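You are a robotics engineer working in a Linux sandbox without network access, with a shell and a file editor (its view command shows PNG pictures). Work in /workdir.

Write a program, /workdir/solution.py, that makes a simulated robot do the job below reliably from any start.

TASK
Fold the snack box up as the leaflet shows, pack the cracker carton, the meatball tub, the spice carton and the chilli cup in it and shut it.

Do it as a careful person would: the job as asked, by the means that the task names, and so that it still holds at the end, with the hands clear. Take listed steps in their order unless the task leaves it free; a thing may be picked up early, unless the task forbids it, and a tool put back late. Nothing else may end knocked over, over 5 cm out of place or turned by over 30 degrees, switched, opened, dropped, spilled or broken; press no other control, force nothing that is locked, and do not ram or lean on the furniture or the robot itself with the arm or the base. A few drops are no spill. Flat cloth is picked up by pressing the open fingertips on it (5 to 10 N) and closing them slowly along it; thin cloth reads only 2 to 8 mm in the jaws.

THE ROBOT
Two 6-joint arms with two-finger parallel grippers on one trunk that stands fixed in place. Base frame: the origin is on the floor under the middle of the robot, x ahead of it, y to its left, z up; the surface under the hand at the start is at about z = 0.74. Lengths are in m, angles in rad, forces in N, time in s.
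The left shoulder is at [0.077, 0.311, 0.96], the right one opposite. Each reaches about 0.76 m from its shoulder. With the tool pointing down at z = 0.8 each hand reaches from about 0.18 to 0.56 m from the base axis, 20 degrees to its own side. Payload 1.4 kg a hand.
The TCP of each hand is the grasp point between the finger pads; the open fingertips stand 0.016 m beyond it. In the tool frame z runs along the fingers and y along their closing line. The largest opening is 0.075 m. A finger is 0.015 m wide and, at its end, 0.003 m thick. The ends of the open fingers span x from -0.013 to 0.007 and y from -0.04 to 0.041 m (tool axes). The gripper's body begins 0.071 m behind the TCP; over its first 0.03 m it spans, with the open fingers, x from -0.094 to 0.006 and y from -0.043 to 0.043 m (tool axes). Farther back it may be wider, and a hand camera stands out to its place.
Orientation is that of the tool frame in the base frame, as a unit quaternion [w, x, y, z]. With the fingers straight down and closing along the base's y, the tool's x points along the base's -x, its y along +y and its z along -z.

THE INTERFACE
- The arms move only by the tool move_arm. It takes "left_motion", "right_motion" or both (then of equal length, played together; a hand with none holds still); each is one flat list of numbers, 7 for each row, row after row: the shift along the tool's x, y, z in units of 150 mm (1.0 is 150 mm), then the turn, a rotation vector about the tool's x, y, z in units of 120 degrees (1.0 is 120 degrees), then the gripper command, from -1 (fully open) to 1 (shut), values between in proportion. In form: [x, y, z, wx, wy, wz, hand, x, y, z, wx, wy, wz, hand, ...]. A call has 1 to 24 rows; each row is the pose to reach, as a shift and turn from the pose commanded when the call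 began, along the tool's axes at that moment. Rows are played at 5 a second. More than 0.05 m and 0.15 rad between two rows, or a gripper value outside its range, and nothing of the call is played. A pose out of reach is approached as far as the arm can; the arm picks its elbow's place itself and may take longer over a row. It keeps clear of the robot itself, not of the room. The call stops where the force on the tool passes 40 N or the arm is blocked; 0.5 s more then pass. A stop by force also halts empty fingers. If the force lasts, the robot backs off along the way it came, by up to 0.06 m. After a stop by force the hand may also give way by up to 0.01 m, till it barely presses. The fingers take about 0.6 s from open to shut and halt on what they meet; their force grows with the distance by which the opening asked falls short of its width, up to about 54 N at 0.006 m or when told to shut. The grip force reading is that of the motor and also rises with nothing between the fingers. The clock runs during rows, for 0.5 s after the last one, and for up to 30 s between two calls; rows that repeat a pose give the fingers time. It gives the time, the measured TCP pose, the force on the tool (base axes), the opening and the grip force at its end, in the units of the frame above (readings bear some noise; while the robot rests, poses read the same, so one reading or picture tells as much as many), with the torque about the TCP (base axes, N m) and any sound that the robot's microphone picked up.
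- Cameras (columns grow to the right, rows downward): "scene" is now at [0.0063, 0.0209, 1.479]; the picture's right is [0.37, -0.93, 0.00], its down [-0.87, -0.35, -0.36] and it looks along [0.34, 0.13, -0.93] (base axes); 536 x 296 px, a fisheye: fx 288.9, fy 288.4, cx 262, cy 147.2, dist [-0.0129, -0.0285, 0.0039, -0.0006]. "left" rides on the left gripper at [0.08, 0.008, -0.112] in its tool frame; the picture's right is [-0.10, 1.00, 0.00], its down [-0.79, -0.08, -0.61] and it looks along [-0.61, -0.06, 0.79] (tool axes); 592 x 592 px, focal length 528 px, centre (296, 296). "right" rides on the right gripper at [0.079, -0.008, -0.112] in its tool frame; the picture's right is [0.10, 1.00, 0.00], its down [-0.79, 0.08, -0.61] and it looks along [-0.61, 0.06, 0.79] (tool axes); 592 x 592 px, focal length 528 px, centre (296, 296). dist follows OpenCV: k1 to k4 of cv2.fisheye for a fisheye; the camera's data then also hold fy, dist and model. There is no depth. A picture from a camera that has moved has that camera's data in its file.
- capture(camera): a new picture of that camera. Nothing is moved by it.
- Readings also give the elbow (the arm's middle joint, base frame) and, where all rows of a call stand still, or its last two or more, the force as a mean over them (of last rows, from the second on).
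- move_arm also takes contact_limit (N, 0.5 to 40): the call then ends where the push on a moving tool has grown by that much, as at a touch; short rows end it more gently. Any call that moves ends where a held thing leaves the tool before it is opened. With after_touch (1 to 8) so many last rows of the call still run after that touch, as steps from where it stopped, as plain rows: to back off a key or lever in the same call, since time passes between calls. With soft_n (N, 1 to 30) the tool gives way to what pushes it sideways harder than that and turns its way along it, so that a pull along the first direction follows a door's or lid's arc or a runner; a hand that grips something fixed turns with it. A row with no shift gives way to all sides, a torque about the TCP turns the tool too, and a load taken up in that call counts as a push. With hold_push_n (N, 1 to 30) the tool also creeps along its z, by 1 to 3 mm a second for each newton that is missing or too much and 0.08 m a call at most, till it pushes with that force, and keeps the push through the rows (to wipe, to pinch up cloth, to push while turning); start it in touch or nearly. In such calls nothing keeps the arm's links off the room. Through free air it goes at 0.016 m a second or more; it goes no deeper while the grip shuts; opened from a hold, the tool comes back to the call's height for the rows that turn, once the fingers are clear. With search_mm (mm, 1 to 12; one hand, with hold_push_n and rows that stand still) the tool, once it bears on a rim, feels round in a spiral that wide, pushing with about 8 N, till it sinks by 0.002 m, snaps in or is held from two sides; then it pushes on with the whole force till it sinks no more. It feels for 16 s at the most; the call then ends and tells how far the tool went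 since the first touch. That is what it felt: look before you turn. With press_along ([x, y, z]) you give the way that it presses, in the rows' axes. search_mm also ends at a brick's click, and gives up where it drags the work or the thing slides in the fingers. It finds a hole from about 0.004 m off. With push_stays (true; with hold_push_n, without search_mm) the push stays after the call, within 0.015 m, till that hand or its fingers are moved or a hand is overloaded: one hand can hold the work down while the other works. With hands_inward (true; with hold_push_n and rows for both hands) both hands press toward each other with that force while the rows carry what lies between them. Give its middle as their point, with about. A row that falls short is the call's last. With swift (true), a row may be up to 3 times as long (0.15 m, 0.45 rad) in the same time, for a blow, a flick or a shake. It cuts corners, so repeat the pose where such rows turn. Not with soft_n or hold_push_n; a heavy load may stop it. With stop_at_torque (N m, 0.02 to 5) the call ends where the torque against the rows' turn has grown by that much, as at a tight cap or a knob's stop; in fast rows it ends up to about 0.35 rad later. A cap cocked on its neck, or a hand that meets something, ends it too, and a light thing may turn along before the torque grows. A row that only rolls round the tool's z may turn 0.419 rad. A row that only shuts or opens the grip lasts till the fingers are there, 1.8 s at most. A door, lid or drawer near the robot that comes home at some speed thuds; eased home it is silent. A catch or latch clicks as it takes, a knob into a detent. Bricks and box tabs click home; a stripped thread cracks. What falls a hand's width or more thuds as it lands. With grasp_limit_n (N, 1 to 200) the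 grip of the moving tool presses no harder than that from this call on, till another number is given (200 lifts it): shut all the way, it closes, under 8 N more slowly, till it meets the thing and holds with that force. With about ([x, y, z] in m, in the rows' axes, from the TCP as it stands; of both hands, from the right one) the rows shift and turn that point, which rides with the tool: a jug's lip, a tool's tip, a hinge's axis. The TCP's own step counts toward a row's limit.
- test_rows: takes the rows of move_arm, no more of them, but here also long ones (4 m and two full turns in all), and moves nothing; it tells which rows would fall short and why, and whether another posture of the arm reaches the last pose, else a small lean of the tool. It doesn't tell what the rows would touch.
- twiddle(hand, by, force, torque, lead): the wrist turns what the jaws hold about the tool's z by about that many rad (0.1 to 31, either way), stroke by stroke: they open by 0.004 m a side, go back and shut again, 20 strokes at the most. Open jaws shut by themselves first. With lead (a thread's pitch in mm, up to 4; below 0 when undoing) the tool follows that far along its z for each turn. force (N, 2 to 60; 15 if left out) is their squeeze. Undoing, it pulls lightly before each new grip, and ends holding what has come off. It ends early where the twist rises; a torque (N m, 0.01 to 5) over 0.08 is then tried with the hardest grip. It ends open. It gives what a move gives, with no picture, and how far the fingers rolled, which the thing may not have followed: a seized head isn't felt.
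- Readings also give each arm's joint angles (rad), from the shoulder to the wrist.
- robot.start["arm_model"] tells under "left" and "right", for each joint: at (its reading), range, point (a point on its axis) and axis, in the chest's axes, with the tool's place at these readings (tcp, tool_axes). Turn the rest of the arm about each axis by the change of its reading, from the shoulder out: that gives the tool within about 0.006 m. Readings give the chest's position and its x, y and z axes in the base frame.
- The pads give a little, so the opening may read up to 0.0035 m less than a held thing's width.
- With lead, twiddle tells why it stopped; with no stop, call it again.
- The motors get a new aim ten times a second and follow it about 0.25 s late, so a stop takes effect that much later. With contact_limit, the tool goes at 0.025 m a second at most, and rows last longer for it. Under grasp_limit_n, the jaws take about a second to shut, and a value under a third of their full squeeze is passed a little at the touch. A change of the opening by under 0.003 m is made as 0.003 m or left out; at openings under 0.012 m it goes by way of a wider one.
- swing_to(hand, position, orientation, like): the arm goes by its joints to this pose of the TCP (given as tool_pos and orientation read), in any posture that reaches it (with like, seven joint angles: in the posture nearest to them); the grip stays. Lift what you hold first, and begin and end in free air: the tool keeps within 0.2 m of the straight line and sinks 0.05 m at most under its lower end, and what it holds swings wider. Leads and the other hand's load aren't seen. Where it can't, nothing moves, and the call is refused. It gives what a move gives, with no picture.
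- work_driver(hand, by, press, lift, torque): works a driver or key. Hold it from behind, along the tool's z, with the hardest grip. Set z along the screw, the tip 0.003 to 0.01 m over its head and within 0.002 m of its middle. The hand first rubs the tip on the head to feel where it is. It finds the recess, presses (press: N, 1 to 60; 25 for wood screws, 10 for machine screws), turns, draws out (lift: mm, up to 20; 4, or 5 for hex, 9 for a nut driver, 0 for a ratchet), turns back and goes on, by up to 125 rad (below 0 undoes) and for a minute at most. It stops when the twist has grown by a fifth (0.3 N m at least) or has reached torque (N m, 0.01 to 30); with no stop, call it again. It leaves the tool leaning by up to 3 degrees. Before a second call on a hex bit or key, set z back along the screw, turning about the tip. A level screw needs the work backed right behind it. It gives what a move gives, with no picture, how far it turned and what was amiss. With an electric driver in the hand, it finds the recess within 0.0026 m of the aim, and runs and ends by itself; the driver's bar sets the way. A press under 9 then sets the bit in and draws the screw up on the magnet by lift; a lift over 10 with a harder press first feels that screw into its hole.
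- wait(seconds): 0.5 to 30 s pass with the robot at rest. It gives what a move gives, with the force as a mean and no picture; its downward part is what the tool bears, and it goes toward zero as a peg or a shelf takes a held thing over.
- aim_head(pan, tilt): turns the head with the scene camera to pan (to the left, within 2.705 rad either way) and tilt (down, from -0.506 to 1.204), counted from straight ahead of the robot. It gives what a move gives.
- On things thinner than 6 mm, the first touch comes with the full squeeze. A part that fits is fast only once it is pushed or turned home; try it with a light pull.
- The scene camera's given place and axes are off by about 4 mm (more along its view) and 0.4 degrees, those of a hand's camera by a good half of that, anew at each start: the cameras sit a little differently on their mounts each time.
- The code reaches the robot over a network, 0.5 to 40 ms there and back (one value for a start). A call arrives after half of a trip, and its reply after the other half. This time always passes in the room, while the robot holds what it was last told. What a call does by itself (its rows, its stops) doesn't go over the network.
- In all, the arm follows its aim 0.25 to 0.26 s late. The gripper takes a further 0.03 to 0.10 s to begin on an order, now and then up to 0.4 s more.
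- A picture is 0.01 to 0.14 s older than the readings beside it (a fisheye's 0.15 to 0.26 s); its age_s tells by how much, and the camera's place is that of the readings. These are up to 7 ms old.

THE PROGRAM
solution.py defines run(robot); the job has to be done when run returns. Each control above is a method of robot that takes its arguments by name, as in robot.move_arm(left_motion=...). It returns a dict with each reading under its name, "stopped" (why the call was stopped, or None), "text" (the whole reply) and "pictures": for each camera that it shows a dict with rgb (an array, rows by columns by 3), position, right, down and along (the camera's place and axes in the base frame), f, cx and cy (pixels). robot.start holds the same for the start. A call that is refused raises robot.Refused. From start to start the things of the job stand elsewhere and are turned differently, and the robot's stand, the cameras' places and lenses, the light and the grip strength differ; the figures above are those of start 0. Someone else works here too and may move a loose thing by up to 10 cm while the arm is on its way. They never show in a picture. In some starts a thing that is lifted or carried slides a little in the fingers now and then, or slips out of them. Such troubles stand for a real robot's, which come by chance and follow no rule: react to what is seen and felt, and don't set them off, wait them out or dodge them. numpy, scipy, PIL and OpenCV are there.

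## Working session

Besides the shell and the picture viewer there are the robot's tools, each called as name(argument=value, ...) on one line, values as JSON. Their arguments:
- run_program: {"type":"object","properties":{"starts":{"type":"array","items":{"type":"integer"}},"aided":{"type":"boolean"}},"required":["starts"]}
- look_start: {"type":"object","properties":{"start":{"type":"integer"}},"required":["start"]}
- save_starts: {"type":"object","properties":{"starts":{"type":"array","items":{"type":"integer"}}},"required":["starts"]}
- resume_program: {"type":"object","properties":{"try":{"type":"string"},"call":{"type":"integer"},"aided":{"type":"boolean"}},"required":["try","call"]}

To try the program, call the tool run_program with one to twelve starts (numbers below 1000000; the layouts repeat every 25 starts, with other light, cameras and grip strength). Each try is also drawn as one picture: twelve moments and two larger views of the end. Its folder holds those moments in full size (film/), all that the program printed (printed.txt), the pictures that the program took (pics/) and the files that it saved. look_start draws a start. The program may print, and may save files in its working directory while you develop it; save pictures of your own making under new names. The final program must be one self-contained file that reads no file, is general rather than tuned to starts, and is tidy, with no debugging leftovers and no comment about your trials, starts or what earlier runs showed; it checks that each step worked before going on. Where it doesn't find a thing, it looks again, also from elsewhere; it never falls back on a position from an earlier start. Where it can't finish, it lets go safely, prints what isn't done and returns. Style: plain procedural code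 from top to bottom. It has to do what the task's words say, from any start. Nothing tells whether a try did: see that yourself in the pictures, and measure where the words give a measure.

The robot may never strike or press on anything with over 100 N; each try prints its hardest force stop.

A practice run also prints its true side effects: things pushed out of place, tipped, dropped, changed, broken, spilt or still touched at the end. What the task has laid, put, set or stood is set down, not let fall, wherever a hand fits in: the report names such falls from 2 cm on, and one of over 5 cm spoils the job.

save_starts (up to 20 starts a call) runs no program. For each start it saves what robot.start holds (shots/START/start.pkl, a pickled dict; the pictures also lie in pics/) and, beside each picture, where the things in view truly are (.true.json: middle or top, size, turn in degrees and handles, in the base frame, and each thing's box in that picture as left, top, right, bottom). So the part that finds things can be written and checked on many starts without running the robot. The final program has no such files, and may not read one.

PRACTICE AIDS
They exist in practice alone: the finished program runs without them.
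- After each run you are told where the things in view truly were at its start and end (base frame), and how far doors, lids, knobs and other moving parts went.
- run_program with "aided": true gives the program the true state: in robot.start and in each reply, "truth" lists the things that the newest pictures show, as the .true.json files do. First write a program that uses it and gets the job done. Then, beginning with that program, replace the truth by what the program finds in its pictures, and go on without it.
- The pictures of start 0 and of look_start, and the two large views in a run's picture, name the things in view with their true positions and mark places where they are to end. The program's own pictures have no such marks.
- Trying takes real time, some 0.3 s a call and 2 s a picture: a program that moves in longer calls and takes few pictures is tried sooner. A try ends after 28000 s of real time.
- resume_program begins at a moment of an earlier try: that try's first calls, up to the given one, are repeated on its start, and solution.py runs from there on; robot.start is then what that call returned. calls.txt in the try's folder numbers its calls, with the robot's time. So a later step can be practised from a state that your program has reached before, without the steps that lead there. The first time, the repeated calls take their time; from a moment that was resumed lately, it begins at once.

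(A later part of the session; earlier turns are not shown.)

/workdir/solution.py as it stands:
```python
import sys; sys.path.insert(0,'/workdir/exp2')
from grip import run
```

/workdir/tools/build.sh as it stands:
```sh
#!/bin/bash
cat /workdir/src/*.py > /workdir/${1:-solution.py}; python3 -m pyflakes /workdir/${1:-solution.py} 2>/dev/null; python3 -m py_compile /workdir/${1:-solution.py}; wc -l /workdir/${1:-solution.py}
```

run_program(starts=[62,55,1017,1022,56,57,51,52], aided=true)

```text
start 62: the program ran to its end; ended at 410 s after 188 calls; force stops 0; side effects: none; picture: runs/124_start62/film.png
truly, at the start (base frame, m): snack box middle [0.384, -0.107, 0.741], turned 177.0 degrees; cracker carton middle [0.383, 0.253, 0.761], turned 102.0 degrees; snack box inside top [0.384, -0.109, 0.743], turned 177.0 degrees; meatball tub middle [0.596, 0.238, 0.762], turned 102.0 degrees; spice carton middle [0.469, 0.211, 0.76], turned 102.0 degrees; chilli cup middle [0.517, 0.298, 0.761], turned 102.0 degrees; snack box right side middle [0.268, -0.101, 0.741], turned to 0.0 degrees (shut 90.0, open 0.0); snack box front wall middle [0.39, -0.001, 0.741], turned to -0.0 degrees (shut 90.0, open 0.0); snack box right front ear middle [0.274, 0.006, 0.741], turned to -0.0 degrees (shut 90.0, open 0.0); snack box wall top middle [0.392, 0.027, 0.741], turned to -0.0 degrees (shut 90.0, open 0.0); snack box back wall middle [0.379, -0.213, 0.741], turned to -0.0 degrees (shut 90.0, open 0.0); snack box right back ear middle [0.263, -0.207, 0.741], turned to 0.0 degrees (shut 90.0, open 0.0); snack box inner wall middle [0.393, 0.054, 0.741], turned to 0.0 degrees (shut 90.0, open 0.0); snack box left side middle [0.5, -0.113, 0.741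], turned to 0.0 degrees (shut 90.0, open 0.0); goods board middle [0.491, 0.251, 0.746], turned 102.0 degrees; snack box left front ear middle [0.506, -0.006, 0.741], turned to -0.0 degrees (shut 90.0, open 0.0)
truly, at the end (base frame, m): snack box middle [0.384, -0.107, 0.741], turned 177.0 degrees; cracker carton middle [0.38, 0.25, 0.761], turned 102.0 degrees; snack box inside top [0.384, -0.109, 0.743], turned 177.0 degrees; meatball tub middle [0.596, 0.238, 0.762], turned 102.0 degrees; spice carton middle [0.469, 0.211, 0.76], turned 102.0 degrees; chilli cup middle [0.517, 0.298, 0.761], turned 102.0 degrees; goods board middle [0.491, 0.251, 0.746], turned 102.0 degrees; snack box inner wall middle [0.393, 0.054, 0.741], turned to 0.0 degrees (shut 90.0, open 0.0); snack box wall top middle [0.392, 0.027, 0.741], turned to -0.0 degrees (shut 90.0, open 0.0); snack box front wall middle [0.39, -0.001, 0.741], turned to -0.0 degrees (shut 90.0, open 0.0); snack box right front ear middle [0.274, 0.006, 0.741], turned to -0.0 degrees (shut 90.0, open 0.0); snack box left front ear middle [0.506, -0.006, 0.741], turned to -0.0 degrees (shut 90.0, open 0.0); snack box lid flap middle [0.368, -0.411, 0.741], turned to 0.0 degrees (shut 90.0, open 0.0); snack box right lid wing middle [0.267, -0.312, 0.741], turned to 0.0 degrees (shut 90.0, open 0.0); snack box right side middle [0.268, -0.101, 0.741], turned to 0.0 degrees (shut 90.0, open 0.0); snack box left side middle [0.5, -0.113, 0.741], turned to 0.0 degrees (shut 90.0, open 0.0)
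truly, parts that move: snack box right side turns from 90 (shut) to 0 (open) degrees: 0 at the start, 0 to 0 on the way, 0 at the end; snack box front wall turns from 90 (shut) to 0 (open) degrees: -0 at the start, -0 to -0 on the way, -0 at the end; snack box right front ear turns from 90 (shut) to 0 (open) degrees: -0 at the start, -0 to -0 on the way, -0 at the end; snack box wall top turns from 90 (shut) to 0 (open) degrees: -0 at the start, -0 to -0 on the way, -0 at the end; snack box back wall turns from 90 (shut) to 0 (open) degrees: -0 at the start, -0 to -0 on the way, -0 at the end; snack box right back ear turns from 90 (shut) to 0 (open) degrees: 0 at the start, 0 to 0 on the way, 0 at the end; snack box inner wall turns from 90 (shut) to 0 (open) degrees: 0 at the start, 0 to 0 on the way, 0 at the end; snack box left side turns from 90 (shut) to 0 (open) degrees: 0 at the start, 0 to 0 on the way, 0 at the end

start 55: the program ran to its end; ended at 398 s after 181 calls; force stops 0; side effects: none; picture: runs/124_start55/film.png
truly, at the start (base frame, m): snack box middle [0.527, -0.183, 0.741], turned 151.0 degrees; cracker carton middle [0.509, 0.14, 0.761], turned 173.0 degrees; meatball tub middle [0.593, 0.336, 0.762], turned 173.0 degrees; spice carton middle [0.578, 0.207, 0.76], turned 173.0 degrees; chilli cup middle [0.511, 0.281, 0.761], turned 173.0 degrees; snack box right side middle [0.426, -0.127, 0.741], turned to 0.0 degrees (shut 90.0, open 0.0); snack box right back ear middle [0.375, -0.219, 0.741], turned to 0.0 degrees (shut 90.0, open 0.0); snack box right front ear middle [0.478, -0.033, 0.741], turned to -0.0 degrees (shut 90.0, open 0.0); goods board middle [0.547, 0.241, 0.746], turned 173.0 degrees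; snack box right lid wing middle [0.333, -0.316, 0.741], turned to 0.0 degrees (shut 90.0, open 0.0); snack box back wall middle [0.476, -0.276, 0.741], turned to -0.0 degrees (shut 90.0, open 0.0); snack box front wall middle [0.579, -0.09, 0.741], turned to -0.0 degrees (shut 90.0, open 0.0); snack box wall top middle [0.592, -0.065, 0.741], turned to -0.0 degrees (shut 90.0, open 0.0); snack box lid middle [0.427, -0.364, 0.741], turned to 0.0 degrees (shut 90.0, open 0.0); snack box inner wall middle [0.606, -0.041, 0.741], turned to 0.0 degrees (shut 90.0, open 0.0)
truly, at the end (base frame, m): snack box middle [0.527, -0.183, 0.741], turned 151.0 degrees; cracker carton middle [0.517, 0.136, 0.761], turned 173.0 degrees; snack box inside top [0.527, -0.184, 0.743], turned 151.0 degrees; spice carton middle [0.578, 0.207, 0.76], turned 173.0 degrees; chilli cup middle [0.511, 0.281, 0.761], turned 173.0 degrees; goods board middle [0.547, 0.241, 0.746], turned 173.0 degrees; snack box right front ear middle [0.478, -0.033, 0.741], turned to -0.0 degrees (shut 90.0, open 0.0); snack box inner wall middle [0.606, -0.041, 0.741], turned to 0.0 degrees (shut 90.0, open 0.0); snack box wall top middle [0.592, -0.065, 0.741], turned to -0.0 degrees (shut 90.0, open 0.0); snack box front wall middle [0.579, -0.09, 0.741], turned to -0.0 degrees (shut 90.0, open 0.0); snack box right side middle [0.426, -0.127, 0.741], turned to 0.0 degrees (shut 90.0, open 0.0); snack box left front ear middle [0.681, -0.145, 0.741], turned to -0.0 degrees (shut 90.0, open 0.0); snack box lid flap middle [0.38, -0.449, 0.741], turned to 0.0 degrees (shut 90.0, open 0.0); snack box right back ear middle [0.375, -0.219, 0.741], turned to 0.0 degrees (shut 90.0, open 0.0); snack box right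 lid wing middle [0.333, -0.316, 0.741], turned to 0.0 degrees (shut 90.0, open 0.0); snack box left side middle [0.629, -0.239, 0.741], turned to 0.0 degrees (shut 90.0, open 0.0)
truly, parts that move: snack box right side turns from 90 (shut) to 0 (open) degrees: 0 at the start, 0 to 0 on the way, 0 at the end; snack box right back ear turns from 90 (shut) to 0 (open) degrees: 0 at the start, 0 to 0 on the way, 0 at the end; snack box right front ear turns from 90 (shut) to 0 (open) degrees: -0 at the start, -0 to -0 on the way, -0 at the end; snack box right lid wing turns from 90 (shut) to 0 (open) degrees: 0 at the start, 0 to 0 on the way, 0 at the end; snack box back wall turns from 90 (shut) to 0 (open) degrees: -0 at the start, -0 to -0 on the way, -0 at the end; snack box front wall turns from 90 (shut) to 0 (open) degrees: -0 at the start, -0 to -0 on the way, -0 at the end; snack box wall top turns from 90 (shut) to 0 (open) degrees: -0 at the start, -0 to -0 on the way, -0 at the end; snack box lid turns from 90 (shut) to 0 (open) degrees: 0 at the start, 0 to 0 on the way, 0 at the end

start 1017: the program ran to its end; ended at 410 s after 184 calls; force stops 0; side effects: none; picture: runs/124_start1017/film.png
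truly, at the start (base frame, m): snack box middle [0.393, -0.135, 0.741], turned 160.0 degrees; cracker carton middle [0.394, 0.13, 0.761], turned 150.0 degrees; snack box inside top [0.392, -0.137, 0.743], turned 160.0 degrees; meatball tub middle [0.547, 0.278, 0.762], turned 150.0 degrees; spice carton middle [0.483, 0.165, 0.76], turned 150.0 degrees; chilli cup middle [0.45, 0.259, 0.761], turned 150.0 degrees; snack box right side middle [0.284, -0.095, 0.741], turned to -0.0 degrees (shut 90.0, open 0.0); snack box right front ear middle [0.321, 0.006, 0.741], turned to -0.0 degrees (shut 90.0, open 0.0); snack box right back ear middle [0.248, -0.194, 0.741], turned to 0.0 degrees (shut 90.0, open 0.0); snack box front wall middle [0.429, -0.035, 0.741], turned to -0.0 degrees (shut 90.0, open 0.0); snack box wall top middle [0.439, -0.009, 0.741], turned to -0.0 degrees (shut 90.0, open 0.0); snack box back wall middle [0.356, -0.235, 0.741], turned to -0.0 degrees (shut 90.0, open 0.0); snack box inner wall middle [0.448, 0.017, 0.741], turned to -0.0 degrees (shut 90.0, open 0.0); snack box right lid wing middle [0.221, -0.296, 0.741], turned to 0.0 degrees (shut 90.0, open 0.0); snack box left side middle [0.502, -0.175, 0.741], turned to 0.0 degrees (shut 90.0, open 0.0); snack box left front ear middle [0.539, -0.074, 0.741], turned to -0.0 degrees (shut 90.0, open 0.0)
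truly, at the end (base frame, m): snack box middle [0.393, -0.135, 0.741], turned 160.0 degrees; cracker carton middle [0.408, 0.124, 0.761], turned 150.0 degrees; snack box inside top [0.392, -0.137, 0.743], turned 160.0 degrees; spice carton middle [0.483, 0.165, 0.76], turned 150.0 degrees; goods board middle [0.467, 0.209, 0.746], turned 150.0 degrees; snack box inner wall middle [0.448, 0.017, 0.741], turned to -0.0 degrees (shut 90.0, open 0.0); snack box wall top middle [0.439, -0.009, 0.741], turned to -0.0 degrees (shut 90.0, open 0.0); snack box right front ear middle [0.321, 0.006, 0.741], turned to -0.0 degrees (shut 90.0, open 0.0); snack box front wall middle [0.429, -0.035, 0.741], turned to -0.0 degrees (shut 90.0, open 0.0); snack box left front ear middle [0.539, -0.074, 0.741], turned to -0.0 degrees (shut 90.0, open 0.0); snack box right side middle [0.284, -0.095, 0.741], turned to -0.0 degrees (shut 90.0, open 0.0); snack box lid flap middle [0.288, -0.42, 0.741], turned to 0.0 degrees (shut 90.0, open 0.0); snack box left side middle [0.502, -0.175, 0.741], turned to 0.0 degrees (shut 90.0, open 0.0); snack box right back ear middle [0.248, -0.194, 0.741], turned to 0.0 degrees (shut 90.0, open 0.0); snack box back wall middle [0.356, -0.235, 0.741], turned to -0.0 degrees (shut 90.0, open 0.0); snack box lid middle [0.321, -0.33, 0.741], turned to -0.0 degrees (shut 90.0, open 0.0)
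truly, parts that move: snack box right side turns from 90 (shut) to 0 (open) degrees: -0 at the start, -0 to -0 on the way, -0 at the end; snack box right front ear turns from 90 (shut) to 0 (open) degrees: -0 at the start, -0 to -0 on the way, -0 at the end; snack box right back ear turns from 90 (shut) to 0 (open) degrees: 0 at the start, 0 to 0 on the way, 0 at the end; snack box front wall turns from 90 (shut) to 0 (open) degrees: -0 at the start, -0 to -0 on the way, -0 at the end; snack box wall top turns from 90 (shut) to 0 (open) degrees: -0 at the start, -0 to -0 on the way, -0 at the end; snack box back wall turns from 90 (shut) to 0 (open) degrees: -0 at the start, -0 to -0 on the way, -0 at the end; snack box inner wall turns from 90 (shut) to 0 (open) degrees: -0 at the start, -0 to -0 on the way, -0 at the end; snack box right lid wing turns from 90 (shut) to 0 (open) degrees: 0 at the start, 0 to 0 on the way, 0 at the end

start 1022: the program ran to its end; ended at 414 s after 185 calls; force stops 0; side effects: none; picture: runs/124_start1022/film.png
truly, at the start (base frame, m): snack box middle [0.485, -0.117, 0.741], turned 167.0 degrees; cracker carton middle [0.507, 0.205, 0.761], turned 142.0 degrees; snack box inside top [0.485, -0.119, 0.743], turned 167.0 degrees; meatball tub middle [0.681, 0.329, 0.762], turned 142.0 degrees; spice carton middle [0.6, 0.227, 0.76], turned 142.0 degrees; chilli cup middle [0.582, 0.324, 0.761], turned 142.0 degrees; snack box right side middle [0.372, -0.091, 0.741], turned to 0.0 degrees (shut 90.0, open 0.0); snack box right back ear middle [0.349, -0.194, 0.741], turned to 0.0 degrees (shut 90.0, open 0.0); snack box right front ear middle [0.396, 0.014, 0.741], turned to -0.0 degrees (shut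 90.0, open 0.0); snack box back wall middle [0.462, -0.22, 0.741], turned to -0.0 degrees (shut 90.0, open 0.0); snack box front wall middle [0.509, -0.013, 0.741], turned to -0.0 degrees (shut 90.0, open 0.0); snack box right lid wing middle [0.335, -0.298, 0.741], turned to 0.0 degrees (shut 90.0, open 0.0); snack box wall top middle [0.515, 0.014, 0.741], turned to -0.0 degrees (shut 90.0, open 0.0); snack box inner wall middle [0.522, 0.041, 0.741], turned to -0.0 degrees (shut 90.0, open 0.0); goods board middle [0.592, 0.272, 0.746], turned 142.0 degrees; snack box lid middle [0.439, -0.319, 0.741], turned to 0.0 degrees (shut 90.0, open 0.0)
truly, at the end (base frame, m): snack box middle [0.485, -0.117, 0.741], turned 167.0 degrees; cracker carton middle [0.517, 0.209, 0.761], turned 141.0 degrees; snack box inside top [0.485, -0.119, 0.743], turned 167.0 degrees; meatball tub middle [0.681, 0.329, 0.762], turned 142.0 degrees; spice carton middle [0.6, 0.227, 0.76], turned 142.0 degrees; chilli cup middle [0.582, 0.324, 0.761], turned 142.0 degrees; goods board middle [0.592, 0.272, 0.746], turned 142.0 degrees; snack box inner wall middle [0.522, 0.041, 0.741], turned to -0.0 degrees (shut 90.0, open 0.0); snack box wall top middle [0.515, 0.014, 0.741], turned to -0.0 degrees (shut 90.0, open 0.0); snack box front wall middle [0.509, -0.013, 0.741], turned to -0.0 degrees (shut 90.0, open 0.0); snack box right front ear middle [0.396, 0.014, 0.741], turned to -0.0 degrees (shut 90.0, open 0.0); snack box left front ear middle [0.623, -0.038, 0.741], turned to -0.0 degrees (shut 90.0, open 0.0); snack box right side middle [0.372, -0.091, 0.741], turned to 0.0 degrees (shut 90.0, open 0.0); snack box left side middle [0.599, -0.143, 0.741], turned to 0.0 degrees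 (shut 90.0, open 0.0); snack box lid flap middle [0.417, -0.413, 0.741], turned to 0.0 degrees (shut 90.0, open 0.0); snack box leaflet middle [0.755, -0.137, 0.873], turned -90.0 degrees
truly, parts that move: snack box right side turns from 90 (shut) to 0 (open) degrees: 0 at the start, 0 to 0 on the way, 0 at the end; snack box right back ear turns from 90 (shut) to 0 (open) degrees: 0 at the start, 0 to 0 on the way, 0 at the end; snack box right front ear turns from 90 (shut) to 0 (open) degrees: -0 at the start, -0 to -0 on the way, -0 at the end; snack box back wall turns from 90 (shut) to 0 (open) degrees: -0 at the start, -0 to -0 on the way, -0 at the end; snack box front wall turns from 90 (shut) to 0 (open) degrees: -0 at the start, -0 to -0 on the way, -0 at the end; snack box right lid wing turns from 90 (shut) to 0 (open) degrees: 0 at the start, 0 to 0 on the way, 0 at the end; snack box wall top turns from 90 (shut) to 0 (open) degrees: -0 at the start, -0 to -0 on the way, -0 at the end; snack box inner wall turns from 90 (shut) to 0 (open) degrees: -0 at the start, -0 to -0 on the way, -0 at the end

start 56: the program ran to its end; ended at 413 s after 186 calls; force stops 0; side effects: none; picture: runs/124_start56/film.png
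truly, at the start (base frame, m): snack box middle [0.338, -0.076, 0.741], turned -160.0 degrees; cracker carton middle [0.463, 0.372, 0.761], turned 5.0 degrees; snack box inside top [0.338, -0.077, 0.743], turned -160.0 degrees; meatball tub middle [0.42, 0.163, 0.762], turned 5.0 degrees; spice carton middle [0.409, 0.292, 0.76], turned 5.0 degrees; chilli cup middle [0.489, 0.233, 0.761], turned 5.0 degrees; snack box right side middle [0.229, -0.116, 0.741], turned to 0.0 degrees (shut 90.0, open 0.0); snack box front wall middle [0.301, 0.024, 0.741], turned to -0.0 degrees (shut 90.0, open 0.0); snack box right front ear middle [0.191, -0.015, 0.741], turned to -0.0 degrees (shut 90.0, open 0.0); snack box wall top middle [0.291, 0.05, 0.741], turned to -0.0 degrees (shut 90.0, open 0.0); goods board middle [0.447, 0.265, 0.746], turned 5.0 degrees; snack box inner wall middle [0.281, 0.076, 0.741], turned to 0.0 degrees (shut 90.0, open 0.0); snack box right back ear middle [0.266, -0.215, 0.741], turned to 0.0 degrees (shut 90.0, open 0.0); snack box back wall middle [0.375, -0.175, 0.741], turned to -0.0 degrees (shut 90.0, open 0.0); snack box left side middle [0.446, -0.035, 0.741], turned to 0.0 degrees (shut 90.0, open 0.0); snack box left front ear middle [0.409, 0.066, 0.741], turned to -0.0 degrees (shut 90.0, open 0.0)
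truly, at the end (base frame, m): snack box middle [0.338, -0.076, 0.741], turned -160.0 degrees; cracker carton middle [0.466, 0.37, 0.761], turned 4.0 degrees; snack box inside top [0.338, -0.077, 0.743], turned -160.0 degrees; meatball tub middle [0.42, 0.163, 0.762], turned 5.0 degrees; spice carton middle [0.409, 0.292, 0.76], turned 5.0 degrees; chilli cup middle [0.489, 0.233, 0.761], turned 5.0 degrees; goods board middle [0.447, 0.265, 0.746], turned 5.0 degrees; snack box left front ear middle [0.409, 0.066, 0.741], turned to -0.0 degrees (shut 90.0, open 0.0); snack box inner wall middle [0.281, 0.076, 0.741], turned to 0.0 degrees (shut 90.0, open 0.0); snack box wall top middle [0.291, 0.05, 0.741], turned to -0.0 degrees (shut 90.0, open 0.0); snack box front wall middle [0.301, 0.024, 0.741], turned to -0.0 degrees (shut 90.0, open 0.0); snack box right lid wing middle [0.312, -0.31, 0.741], turned to 0.0 degrees (shut 90.0, open 0.0); snack box left side middle [0.446, -0.035, 0.741], turned to 0.0 degrees (shut 90.0, open 0.0); snack box lid flap middle [0.443, -0.36, 0.741], turned to 0.0 degrees (shut 90.0, open 0.0)
truly, parts that move: snack box right side turns from 90 (shut) to 0 (open) degrees: 0 at the start, 0 to 0 on the way, 0 at the end; snack box front wall turns from 90 (shut) to 0 (open) degrees: -0 at the start, -0 to -0 on the way, -0 at the end; snack box right front ear turns from 90 (shut) to 0 (open) degrees: -0 at the start, -0 to -0 on the way, -0 at the end; snack box wall top turns from 90 (shut) to 0 (open) degrees: -0 at the start, -0 to -0 on the way, -0 at the end; snack box inner wall turns from 90 (shut) to 0 (open) degrees: 0 at the start, 0 to 0 on the way, 0 at the end; snack box right back ear turns from 90 (shut) to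 0 (open) degrees: 0 at the start, 0 to 0 on the way, 0 at the end; snack box back wall turns from 90 (shut) to 0 (open) degrees: -0 at the start, -0 to -0 on the way, -0 at the end; snack box left side turns from 90 (shut) to 0 (open) degrees: 0 at the start, 0 to 0 on the way, 0 at the end

start 57: the program ran to its end; ended at 407 s after 185 calls; force stops 0; side effects: none; picture: runs/124_start57/film.png
truly, at the start (base frame, m): snack box middle [0.42, -0.213, 0.741], turned -171.0 degrees; cracker carton middle [0.431, 0.198, 0.761], turned 98.0 degrees; snack box inside top [0.421, -0.215, 0.743], turned -171.0 degrees; meatball tub middle [0.642, 0.168, 0.762], turned 98.0 degrees; spice carton middle [0.513, 0.149, 0.76], turned 98.0 degrees; chilli cup middle [0.567, 0.233, 0.761], turned 98.0 degrees; snack box right front ear middle [0.289, -0.124, 0.741], turned to -0.0 degrees (shut 90.0, open 0.0); snack box front wall middle [0.404, -0.108, 0.741], turned to -0.0 degrees (shut 90.0, open 0.0); snack box right side middle [0.305, -0.231, 0.741], turned to 0.0 degrees (shut 90.0, open 0.0); snack box wall top middle [0.4, -0.081, 0.741], turned to -0.0 degrees (shut 90.0, open 0.0); snack box inner wall middle [0.396, -0.054, 0.741], turned to -0.0 degrees (shut 90.0, open 0.0); snack box right back ear middle [0.321, -0.335, 0.741], turned to 0.0 degrees (shut 90.0, open 0.0); snack box left front ear middle [0.519, -0.09, 0.741], turned to -0.0 degrees (shut 90.0, open 0.0); snack box back wall middle [0.436, -0.318, 0.741], turned to -0.0 degrees (shut 90.0, open 0.0); snack box left side middle [0.535, -0.196, 0.741], turned to 0.0 degrees (shut 90.0, open 0.0); snack box left back ear middle [0.551, -0.301, 0.741], turned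 to 0.0 degrees (shut 90.0, open 0.0)
truly, at the end (base frame, m): snack box middle [0.42, -0.213, 0.741], turned -171.0 degrees; cracker carton middle [0.434, 0.195, 0.761], turned 99.0 degrees; snack box inside top [0.421, -0.215, 0.743], turned -171.0 degrees; meatball tub middle [0.642, 0.168, 0.762], turned 98.0 degrees; spice carton middle [0.513, 0.149, 0.76], turned 98.0 degrees; chilli cup middle [0.567, 0.233, 0.761], turned 98.0 degrees; goods board middle [0.538, 0.188, 0.746], turned 98.0 degrees; snack box inner wall middle [0.396, -0.054, 0.741], turned to -0.0 degrees (shut 90.0, open 0.0); snack box wall top middle [0.4, -0.081, 0.741], turned to -0.0 degrees (shut 90.0, open 0.0); snack box left front ear middle [0.519, -0.09, 0.741], turned to -0.0 degrees (shut 90.0, open 0.0); snack box front wall middle [0.404, -0.108, 0.741], turned to -0.0 degrees (shut 90.0, open 0.0); snack box right lid wing middle [0.347, -0.437, 0.741], turned to 0.0 degrees (shut 90.0, open 0.0); snack box right front ear middle [0.289, -0.124, 0.741], turned to -0.0 degrees (shut 90.0, open 0.0); snack box lid flap middle [0.466, -0.514, 0.741], turned to 0.0 degrees (shut 90.0, open 0.0); snack box right back ear middle [0.321, -0.335, 0.741], turned to 0.0 degrees (shut 90.0, open 0.0); snack box lid middle [0.451, -0.418, 0.741], turned to 0.0 degrees (shut 90.0, open 0.0)
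truly, parts that move: snack box right front ear turns from 90 (shut) to 0 (open) degrees: -0 at the start, -0 to -0 on the way, -0 at the end; snack box front wall turns from 90 (shut) to 0 (open) degrees: -0 at the start, -0 to -0 on the way, -0 at the end; snack box right side turns from 90 (shut) to 0 (open) degrees: 0 at the start, 0 to 0 on the way, 0 at the end; snack box wall top turns from 90 (shut) to 0 (open) degrees: -0 at the start, -0 to -0 on the way, -0 at the end; snack box inner wall turns from 90 (shut) to 0 (open) degrees: -0 at the start, -0 to -0 on the way, -0 at the end; snack box right back ear turns from 90 (shut) to 0 (open) degrees: 0 at the start, 0 to 0 on the way, 0 at the end; snack box left front ear turns from 90 (shut) to 0 (open) degrees: -0 at the start, -0 to -0 on the way, -0 at the end; snack box back wall turns from 90 (shut) to 0 (open) degrees: -0 at the start, -0 to -0 on the way, -0 at the end

start 51: the program ran to its end; ended at 391 s after 181 calls; force stops 0; side effects: none; picture: runs/124_start51/film.png
truly, at the start (base frame, m): snack box middle [0.396, -0.326, 0.741], turned -175.0 degrees; cracker carton middle [0.386, 0.115, 0.761], turned 101.0 degrees; snack box inside top [0.396, -0.328, 0.743], turned -175.0 degrees; meatball tub middle [0.599, 0.094, 0.762], turned 101.0 degrees; spice carton middle [0.471, 0.07, 0.76], turned 101.0 degrees; chilli cup middle [0.521, 0.156, 0.761], turned 101.0 degrees; snack box inner wall middle [0.383, -0.165, 0.741], turned to 0.0 degrees (shut 90.0, open 0.0); snack box right front ear middle [0.272, -0.228, 0.741], turned to -0.0 degrees (shut 90.0, open 0.0); snack box wall top middle [0.386, -0.193, 0.741], turned to -0.0 degrees (shut 90.0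, open 0.0); snack box front wall middle [0.388, -0.22, 0.741], turned to -0.0 degrees (shut 90.0, open 0.0); snack box right side middle [0.281, -0.336, 0.741], turned to 0.0 degrees (shut 90.0, open 0.0); snack box left front ear middle [0.503, -0.21, 0.741], turned to -0.0 degrees (shut 90.0, open 0.0); snack box left side middle [0.512, -0.317, 0.741], turned to 0.0 degrees (shut 90.0, open 0.0); snack box right back ear middle [0.289, -0.441, 0.741], turned to 0.0 degrees (shut 90.0, open 0.0); snack box back wall middle [0.405, -0.432, 0.741], turned to -0.0 degrees (shut 90.0, open 0.0); goods board middle [0.494, 0.11, 0.746], turned 101.0 degrees
truly, at the end (base frame, m): snack box middle [0.396, -0.326, 0.741], turned -175.0 degrees; cracker carton middle [0.386, 0.11, 0.761], turned 100.0 degrees; snack box inside top [0.396, -0.328, 0.743], turned -175.0 degrees; meatball tub middle [0.599, 0.094, 0.762], turned 101.0 degrees; spice carton middle [0.471, 0.07, 0.76], turned 101.0 degrees; goods board middle [0.494, 0.11, 0.746], turned 101.0 degrees; snack box right lid wing middle [0.308, -0.545, 0.741], turned to 0.0 degrees (shut 90.0, open 0.0); snack box inner wall middle [0.383, -0.165, 0.741], turned to 0.0 degrees (shut 90.0, open 0.0); snack box right back ear middle [0.289, -0.441, 0.741], turned to 0.0 degrees (shut 90.0, open 0.0); snack box wall top middle [0.386, -0.193, 0.741], turned to -0.0 degrees (shut 90.0, open 0.0); snack box lid flap middle [0.421, -0.629, 0.741], turned to 0.0 degrees (shut 90.0, open 0.0); snack box lid middle [0.413, -0.533, 0.741], turned to 0.0 degrees (shut 90.0, open 0.0); snack box front wall middle [0.388, -0.22, 0.741], turned to -0.0 degrees (shut 90.0, open 0.0); snack box left front ear middle [0.503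, -0.21, 0.741], turned to -0.0 degrees (shut 90.0, open 0.0); snack box back wall middle [0.405, -0.432, 0.741], turned to -0.0 degrees (shut 90.0, open 0.0); snack box right side middle [0.281, -0.336, 0.741], turned to 0.0 degrees (shut 90.0, open 0.0)
truly, parts that move: snack box inner wall turns from 90 (shut) to 0 (open) degrees: 0 at the start, 0 to 0 on the way, 0 at the end; snack box right front ear turns from 90 (shut) to 0 (open) degrees: -0 at the start, -0 to -0 on the way, -0 at the end; snack box wall top turns from 90 (shut) to 0 (open) degrees: -0 at the start, -0 to -0 on the way, -0 at the end; snack box front wall turns from 90 (shut) to 0 (open) degrees: -0 at the start, -0 to -0 on the way, -0 at the end; snack box right side turns from 90 (shut) to 0 (open) degrees: 0 at the start, 0 to 0 on the way, 0 at the end; snack box left front ear turns from 90 (shut) to 0 (open) degrees: -0 at the start, -0 to -0 on the way, -0 at the end; snack box left side turns from 90 (shut) to 0 (open) degrees: 0 at the start, 0 to 0 on the way, 0 at the end; snack box right back ear turns from 90 (shut) to 0 (open) degrees: 0 at the start, 0 to 0 on the way, 0 at the end

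start 52: the program ran to its end; ended at 401 s after 182 calls; force stops 0; side effects: none; picture: runs/124_start52/film.png
truly, at the start (base frame, m): snack box middle [0.458, -0.087, 0.741], turned -168.0 degrees; cracker carton middle [0.523, 0.216, 0.761], turned -153.0 degrees; snack box inside top [0.458, -0.088, 0.743], turned -168.0 degrees; meatball tub middle [0.483, 0.426, 0.762], turned -153.0 degrees; spice carton middle [0.542, 0.31, 0.76], turned -153.0 degrees; chilli cup middle [0.445, 0.334, 0.761], turned -153.0 degrees; snack box right front ear middle [0.322, -0.006, 0.741], turned to -0.0 degrees (shut 90.0, open 0.0); snack box right side middle [0.344, -0.111, 0.741], turned to 0.0 degrees (shut 90.0, open 0.0); snack box front wall middle [0.436, 0.017, 0.741], turned to -0.0 degrees (shut 90.0, open 0.0); snack box wall top middle [0.43, 0.044, 0.741], turned to -0.0 degrees (shut 90.0, open 0.0); snack box inner wall middle [0.424, 0.071, 0.741], turned to 0.0 degrees (shut 90.0, open 0.0); snack box right back ear middle [0.367, -0.214, 0.741], turned to 0.0 degrees (shut 90.0, open 0.0); goods board middle [0.497, 0.321, 0.746], turned -153.0 degrees; snack box back wall middle [0.48, -0.191, 0.741], turned to -0.0 degrees (shut 90.0, open 0.0); snack box left front ear middle [0.549, 0.043, 0.741], turned to -0.0 degrees (shut 90.0, open 0.0); snack box left side middle [0.572, -0.062, 0.741], turned to 0.0 degrees (shut 90.0, open 0.0)
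truly, at the end (base frame, m): snack box middle [0.458, -0.087, 0.741], turned -168.0 degrees; cracker carton middle [0.532, 0.223, 0.761], turned -153.0 degrees; snack box inside top [0.458, -0.088, 0.743], turned -168.0 degrees; meatball tub middle [0.483, 0.426, 0.762], turned -153.0 degrees; spice carton middle [0.542, 0.31, 0.76], turned -153.0 degrees; chilli cup middle [0.445, 0.334, 0.761], turned -153.0 degrees; goods board middle [0.497, 0.321, 0.746], turned -153.0 degrees; snack box left front ear middle [0.549, 0.043, 0.741], turned to -0.0 degrees (shut 90.0, open 0.0); snack box inner wall middle [0.424, 0.071, 0.741], turned to 0.0 degrees (shut 90.0, open 0.0); snack box wall top middle [0.43, 0.044, 0.741], turned to -0.0 degrees (shut 90.0, open 0.0); snack box front wall middle [0.436, 0.017, 0.741], turned to -0.0 degrees (shut 90.0, open 0.0); snack box left side middle [0.572, -0.062, 0.741], turned to 0.0 degrees (shut 90.0, open 0.0); snack box right front ear middle [0.322, -0.006, 0.741], turned to -0.0 degrees (shut 90.0, open 0.0); snack box right side middle [0.344, -0.111, 0.741], turned to 0.0 degrees (shut 90.0, open 0.0); snack box left back ear middle [0.594, -0.166, 0.741], turned to 0.0 degrees (shut 90.0, open 0.0); snack box leaflet middle [0.752, -0.126, 0.873], turned -78.0 degrees
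truly, parts that move: snack box right front ear turns from 90 (shut) to 0 (open) degrees: -0 at the start, -0 to -0 on the way, -0 at the end; snack box right side turns from 90 (shut) to 0 (open) degrees: 0 at the start, 0 to 0 on the way, 0 at the end; snack box front wall turns from 90 (shut) to 0 (open) degrees: -0 at the start, -0 to -0 on the way, -0 at the end; snack box wall top turns from 90 (shut) to 0 (open) degrees: -0 at the start, -0 to -0 on the way, -0 at the end; snack box inner wall turns from 90 (shut) to 0 (open) degrees: 0 at the start, 0 to 0 on the way, 0 at the end; snack box right back ear turns from 90 (shut) to 0 (open) degrees: 0 at the start, 0 to 0 on the way, 0 at the end; snack box back wall turns from 90 (shut) to 0 (open) degrees: -0 at the start, -0 to -0 on the way, -0 at the end; snack box left front ear turns from 90 (shut) to 0 (open) degrees: -0 at the start, -0 to -0 on the way, -0 at the end
```

```bash
cd /workdir && tools/build.sh; grep -v "cal \|survey\|sight\|END\|mode" runs/124_*/log.txt | cut -c9-180
```

```text
2135 /workdir/solution.py
_start1017/log.txt:span 44 42.5(8) 42.5(8) 42.5(7) 42.5(8) 42.5(6) 42.5(8) 42.3(10) 42.3(10) 42.3(10) 42.3(9) 42.5(7) 42.5(9) 42.5(8) 42.3(10) 
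_start1017/log.txt:span 44 42.5(7) 42.3(8) 42.3(8) 42.3(8) 42.3(10) 42.5(7) 42.8(6) 42.3(10) 42.3(8) 42.3(10) 42.3(11) 42.5(7) 42.3(10) 42.5(7) 
_start1017/log.txt:span 44 42.5(8) 42.3(9) 42.3(10) 42.5(7) 42.8(6) 42.3(10) 42.5(7) 41.3(12) 41.8(7) 42.0(6) 41.5(10) 41.5(9) 41.5(9) 41.5(8) 
_start1017/log.txt:span 44 42.0(7) 41.5(10) 42.0(7) 41.5(9) 41.8(8) 41.5(10) 41.5(8) 42.0(6) 41.5(9) 41.5(9) 41.5(10) 41.5(9) 42.0(7) 41.8(8) 
_start1022/log.txt:span 44 42.4(8) 42.8(7) 42.2(11) 42.4(10) 42.6(8) 42.8(7) 42.4(9) 42.2(11) 42.2(10) 42.6(7) 42.8(7) 42.4(9) 42.6(7) 42.2(10) 
_start1022/log.txt:span 44 42.8(7) 42.4(9) 42.4(9) 42.2(10) 42.4(10) 42.2(10) 42.6(8) 42.4(9) 42.2(13) 42.4(10) 42.6(7) 42.2(11) 42.4(9) 42.6(7) 
_start1022/log.txt:span 66 64.0(8) 63.8(8) 64.2(7) 64.2(7) 64.0(8) 64.2(7) 63.6(9) 64.0(8) 64.0(8) 64.2(7) 64.0(8) 63.6(10) 64.0(8) 64.2(7) 
_start1022/log.txt:span 66 64.2(7) 64.2(7) 64.0(8) 64.2(7) 64.2(7) 64.2(6) 63.8(10) 63.8(9) 64.0(9) 64.2(7) 64.2(6) 64.0(8) 64.2(7) 63.8(9) 
_start51/log.txt:span 44 42.3(8) 42.7(7) 42.2(10) 42.2(12) 42.2(10) 41.8(12) 42.2(10) 41.8(12) 42.3(9) 42.3(7) 42.2(9) 41.8(11) 42.2(8) 42.2(9) 
_start51/log.txt:span 44 42.3(8) 42.5(7) 42.2(9) 42.3(7) 42.2(9) 41.8(11) 41.8(12) 42.0(10) 42.0(9) 42.3(8) 42.3(6) 41.8(10) 41.7(12) 41.7(12) 
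_start51/log.txt:span 44 42.0(8) 42.2(7) 42.2(6) 42.3(6) 41.8(10) 41.7(11) 41.8(9) 42.2(7) 41.8(9) 42.2(7) 41.8(9) 42.2(7) 41.8(10) 42.2(8) 
_start51/log.txt:span 44 42.2(8) 42.2(7) 42.3(6) 41.8(9) 41.8(10) 42.2(7) 41.7(11) 41.7(12) 41.5(11) 41.7(10) 41.7(9) 42.0(8) 41.8(9) 41.7(10) 
_start52/log.txt:span 44 42.2(10) 42.2(11) 42.2(10) 42.5(7) 42.5(6) 42.2(11) 42.2(12) 41.8(11) 41.8(12) 42.5(8) 42.2(8) 42.2(10) 42.5(7) 42.2(11) 
_start52/log.txt:span 44 42.2(9) 42.5(7) 42.2(11) 42.2(9) 42.2(10) 42.2(11) 42.2(9) 42.5(8) 42.5(7) 42.5(6) 42.2(10) 42.5(8) 42.2(8) 42.5(7) 
_start52/log.txt:span 44 42.2(9) 42.5(7) 42.2(9) 42.2(11) 42.2(13) 42.2(12) 42.2(12) 42.5(8) 42.2(10) 42.5(7) 42.2(9) 42.2(10) 42.2(10) 42.5(8) 
_start52/log.txt:span 44 42.5(8) 42.5(7) 42.2(10) 42.2(11) 42.2(10) 42.2(11) 42.2(12) 42.5(9) 42.2(10) 42.5(8) 42.2(11) 42.2(9) 42.5(8) 42.2(9) 
_start55/log.txt:span 44 42.2(10) 42.3(7) 42.5(6) 42.2(11) 42.2(10) 42.2(9) 42.0(10) 42.3(8) 42.5(7) 42.0(11) 41.7(11) 41.5(11) 41.7(10) 41.8(7) 
_start55/log.txt:span 44 41.1(11) 41.5(8) 41.3(10) 41.0(11) 41.0(11) 41.1(9) 41.1(9) 41.5(7) 41.0(11) 41.3(8) 41.1(9) 41.1(9) 41.5(7) 41.5(6) 
_start55/log.txt:span 44 40.8(11) 41.0(10) 40.8(11) 41.0(10) 41.0(9) 41.0(10) 41.0(9) 41.0(10) 41.1(10) 41.3(8) 41.5(6) 41.5(6) 41.5(6) 41.5(6) 
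_start55/log.txt:span 44 40.8(11) 41.0(10) 40.6(12) 41.0(9) 41.1(7) 41.0(10) 41.0(9) 40.8(11) 41.1(8) 41.0(11) 40.6(12) 40.6(12) 41.0(10) 41.1(8) 
_start56/log.txt:span 44 42.7(8) 42.4(9) 42.4(8) 42.4(10) 42.4(10) 42.4(11) 42.4(10) 42.7(7) 42.9(6) 42.4(10) 42.4(9) 42.7(7) 42.4(10) 42.4(10) 
_start56/log.txt:span 44 42.4(10) 42.7(7) 42.4(9) 42.4(9) 42.4(10) 42.9(7) 42.4(8) 42.4(11) 42.4(10) 42.7(8) 42.4(10) 42.9(7) 42.4(10) 42.4(10) 
_start56/log.txt:span 44 42.4(10) 42.7(7) 42.4(9) 42.4(9) 42.9(7) 42.4(8) 42.9(7) 42.4(11) 42.4(10) 42.4(10) 42.1(12) 42.1(11) 42.4(11) 42.4(10) 
_start56/log.txt:span 44 42.7(8) 42.4(9) 42.4(9) 42.4(9) 42.7(6) 42.9(5) 42.4(10) 42.7(7) 42.9(6) 42.1(10) 42.7(8) 42.7(6) 42.4(9) 42.4(9) 
_start57/log.txt:span 44 42.6(9) 42.6(7) 42.2(11) 42.2(10) 42.6(7) 42.2(10) 42.6(9) 42.6(6) 42.6(8) 42.2(10) 42.6(7) 42.6(8) 42.6(6) 42.6(8) 
_start57/log.txt:span 44 42.6(7) 42.2(10) 42.2(10) 42.2(10) 42.2(9) 42.2(10) 42.6(8) 42.2(11) 42.6(7) 42.2(9) 42.6(9) 42.6(8) 42.6(6) 42.6(8) 
_start57/log.txt:span 44 42.6(8) 42.6(7) 42.2(9) 42.6(8) 42.6(6) 42.6(8) 42.6(8) 42.2(10) 42.2(10) 42.6(8) 42.2(9) 42.6(7) 42.2(8) 42.2(10) 
_start57/log.txt:span 44 42.6(7) 42.2(9) 42.6(8) 42.2(9) 42.2(10) 42.6(8) 42.6(7) 42.2(9) 42.6(8) 42.2(9) 42.2(9) 42.2(9) 42.6(8) 42.6(8) 
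_start62/log.txt:span 44 42.3(10) 42.3(10) 42.3(11) 42.0(12) 42.0(11) 42.3(8) 42.3(9) 42.0(10) 42.3(9) 42.6(7) 42.3(9) 41.7(11) 42.0(9) 42.3(7) 
_start62/log.txt:span 44 42.0(9) 42.0(11) 42.0(11) 42.0(10) 42.0(10) 42.0(11) 42.3(8) 42.3(6) 41.2(7) 40.9(10) 41.2(8) 40.9(10) 40.9(11) 40.9(9) 
_start62/log.txt:span 44 40.6(12) 40.6(12) 40.6(12) 40.6(12) 41.2(8) 41.2(9) 40.9(9) 41.2(7) 40.9(10) 41.2(8) 40.9(10) 40.9(9) 40.9(10) 40.9(10) 
_start62/log.txt:span 44 41.2(9) 41.2(7) 41.2(9) 41.2(9) 40.9(10) 41.2(7) 41.2(9) 40.9(9) 41.2(7) 40.9(10) 40.9(11) 41.2(8) 41.4(6) 40.9(10) 
```

```bash
cd /workdir && rm -rf tmp/mode/* && sed -i 's/^MODES=.*/MODES=[(70,10)]/' exp2/grip.py && printf "import sys; sys.path.insert(0,'/workdir/exp2')\nfrom grip import run\n" > solution.py
```

```text
(no output)
```

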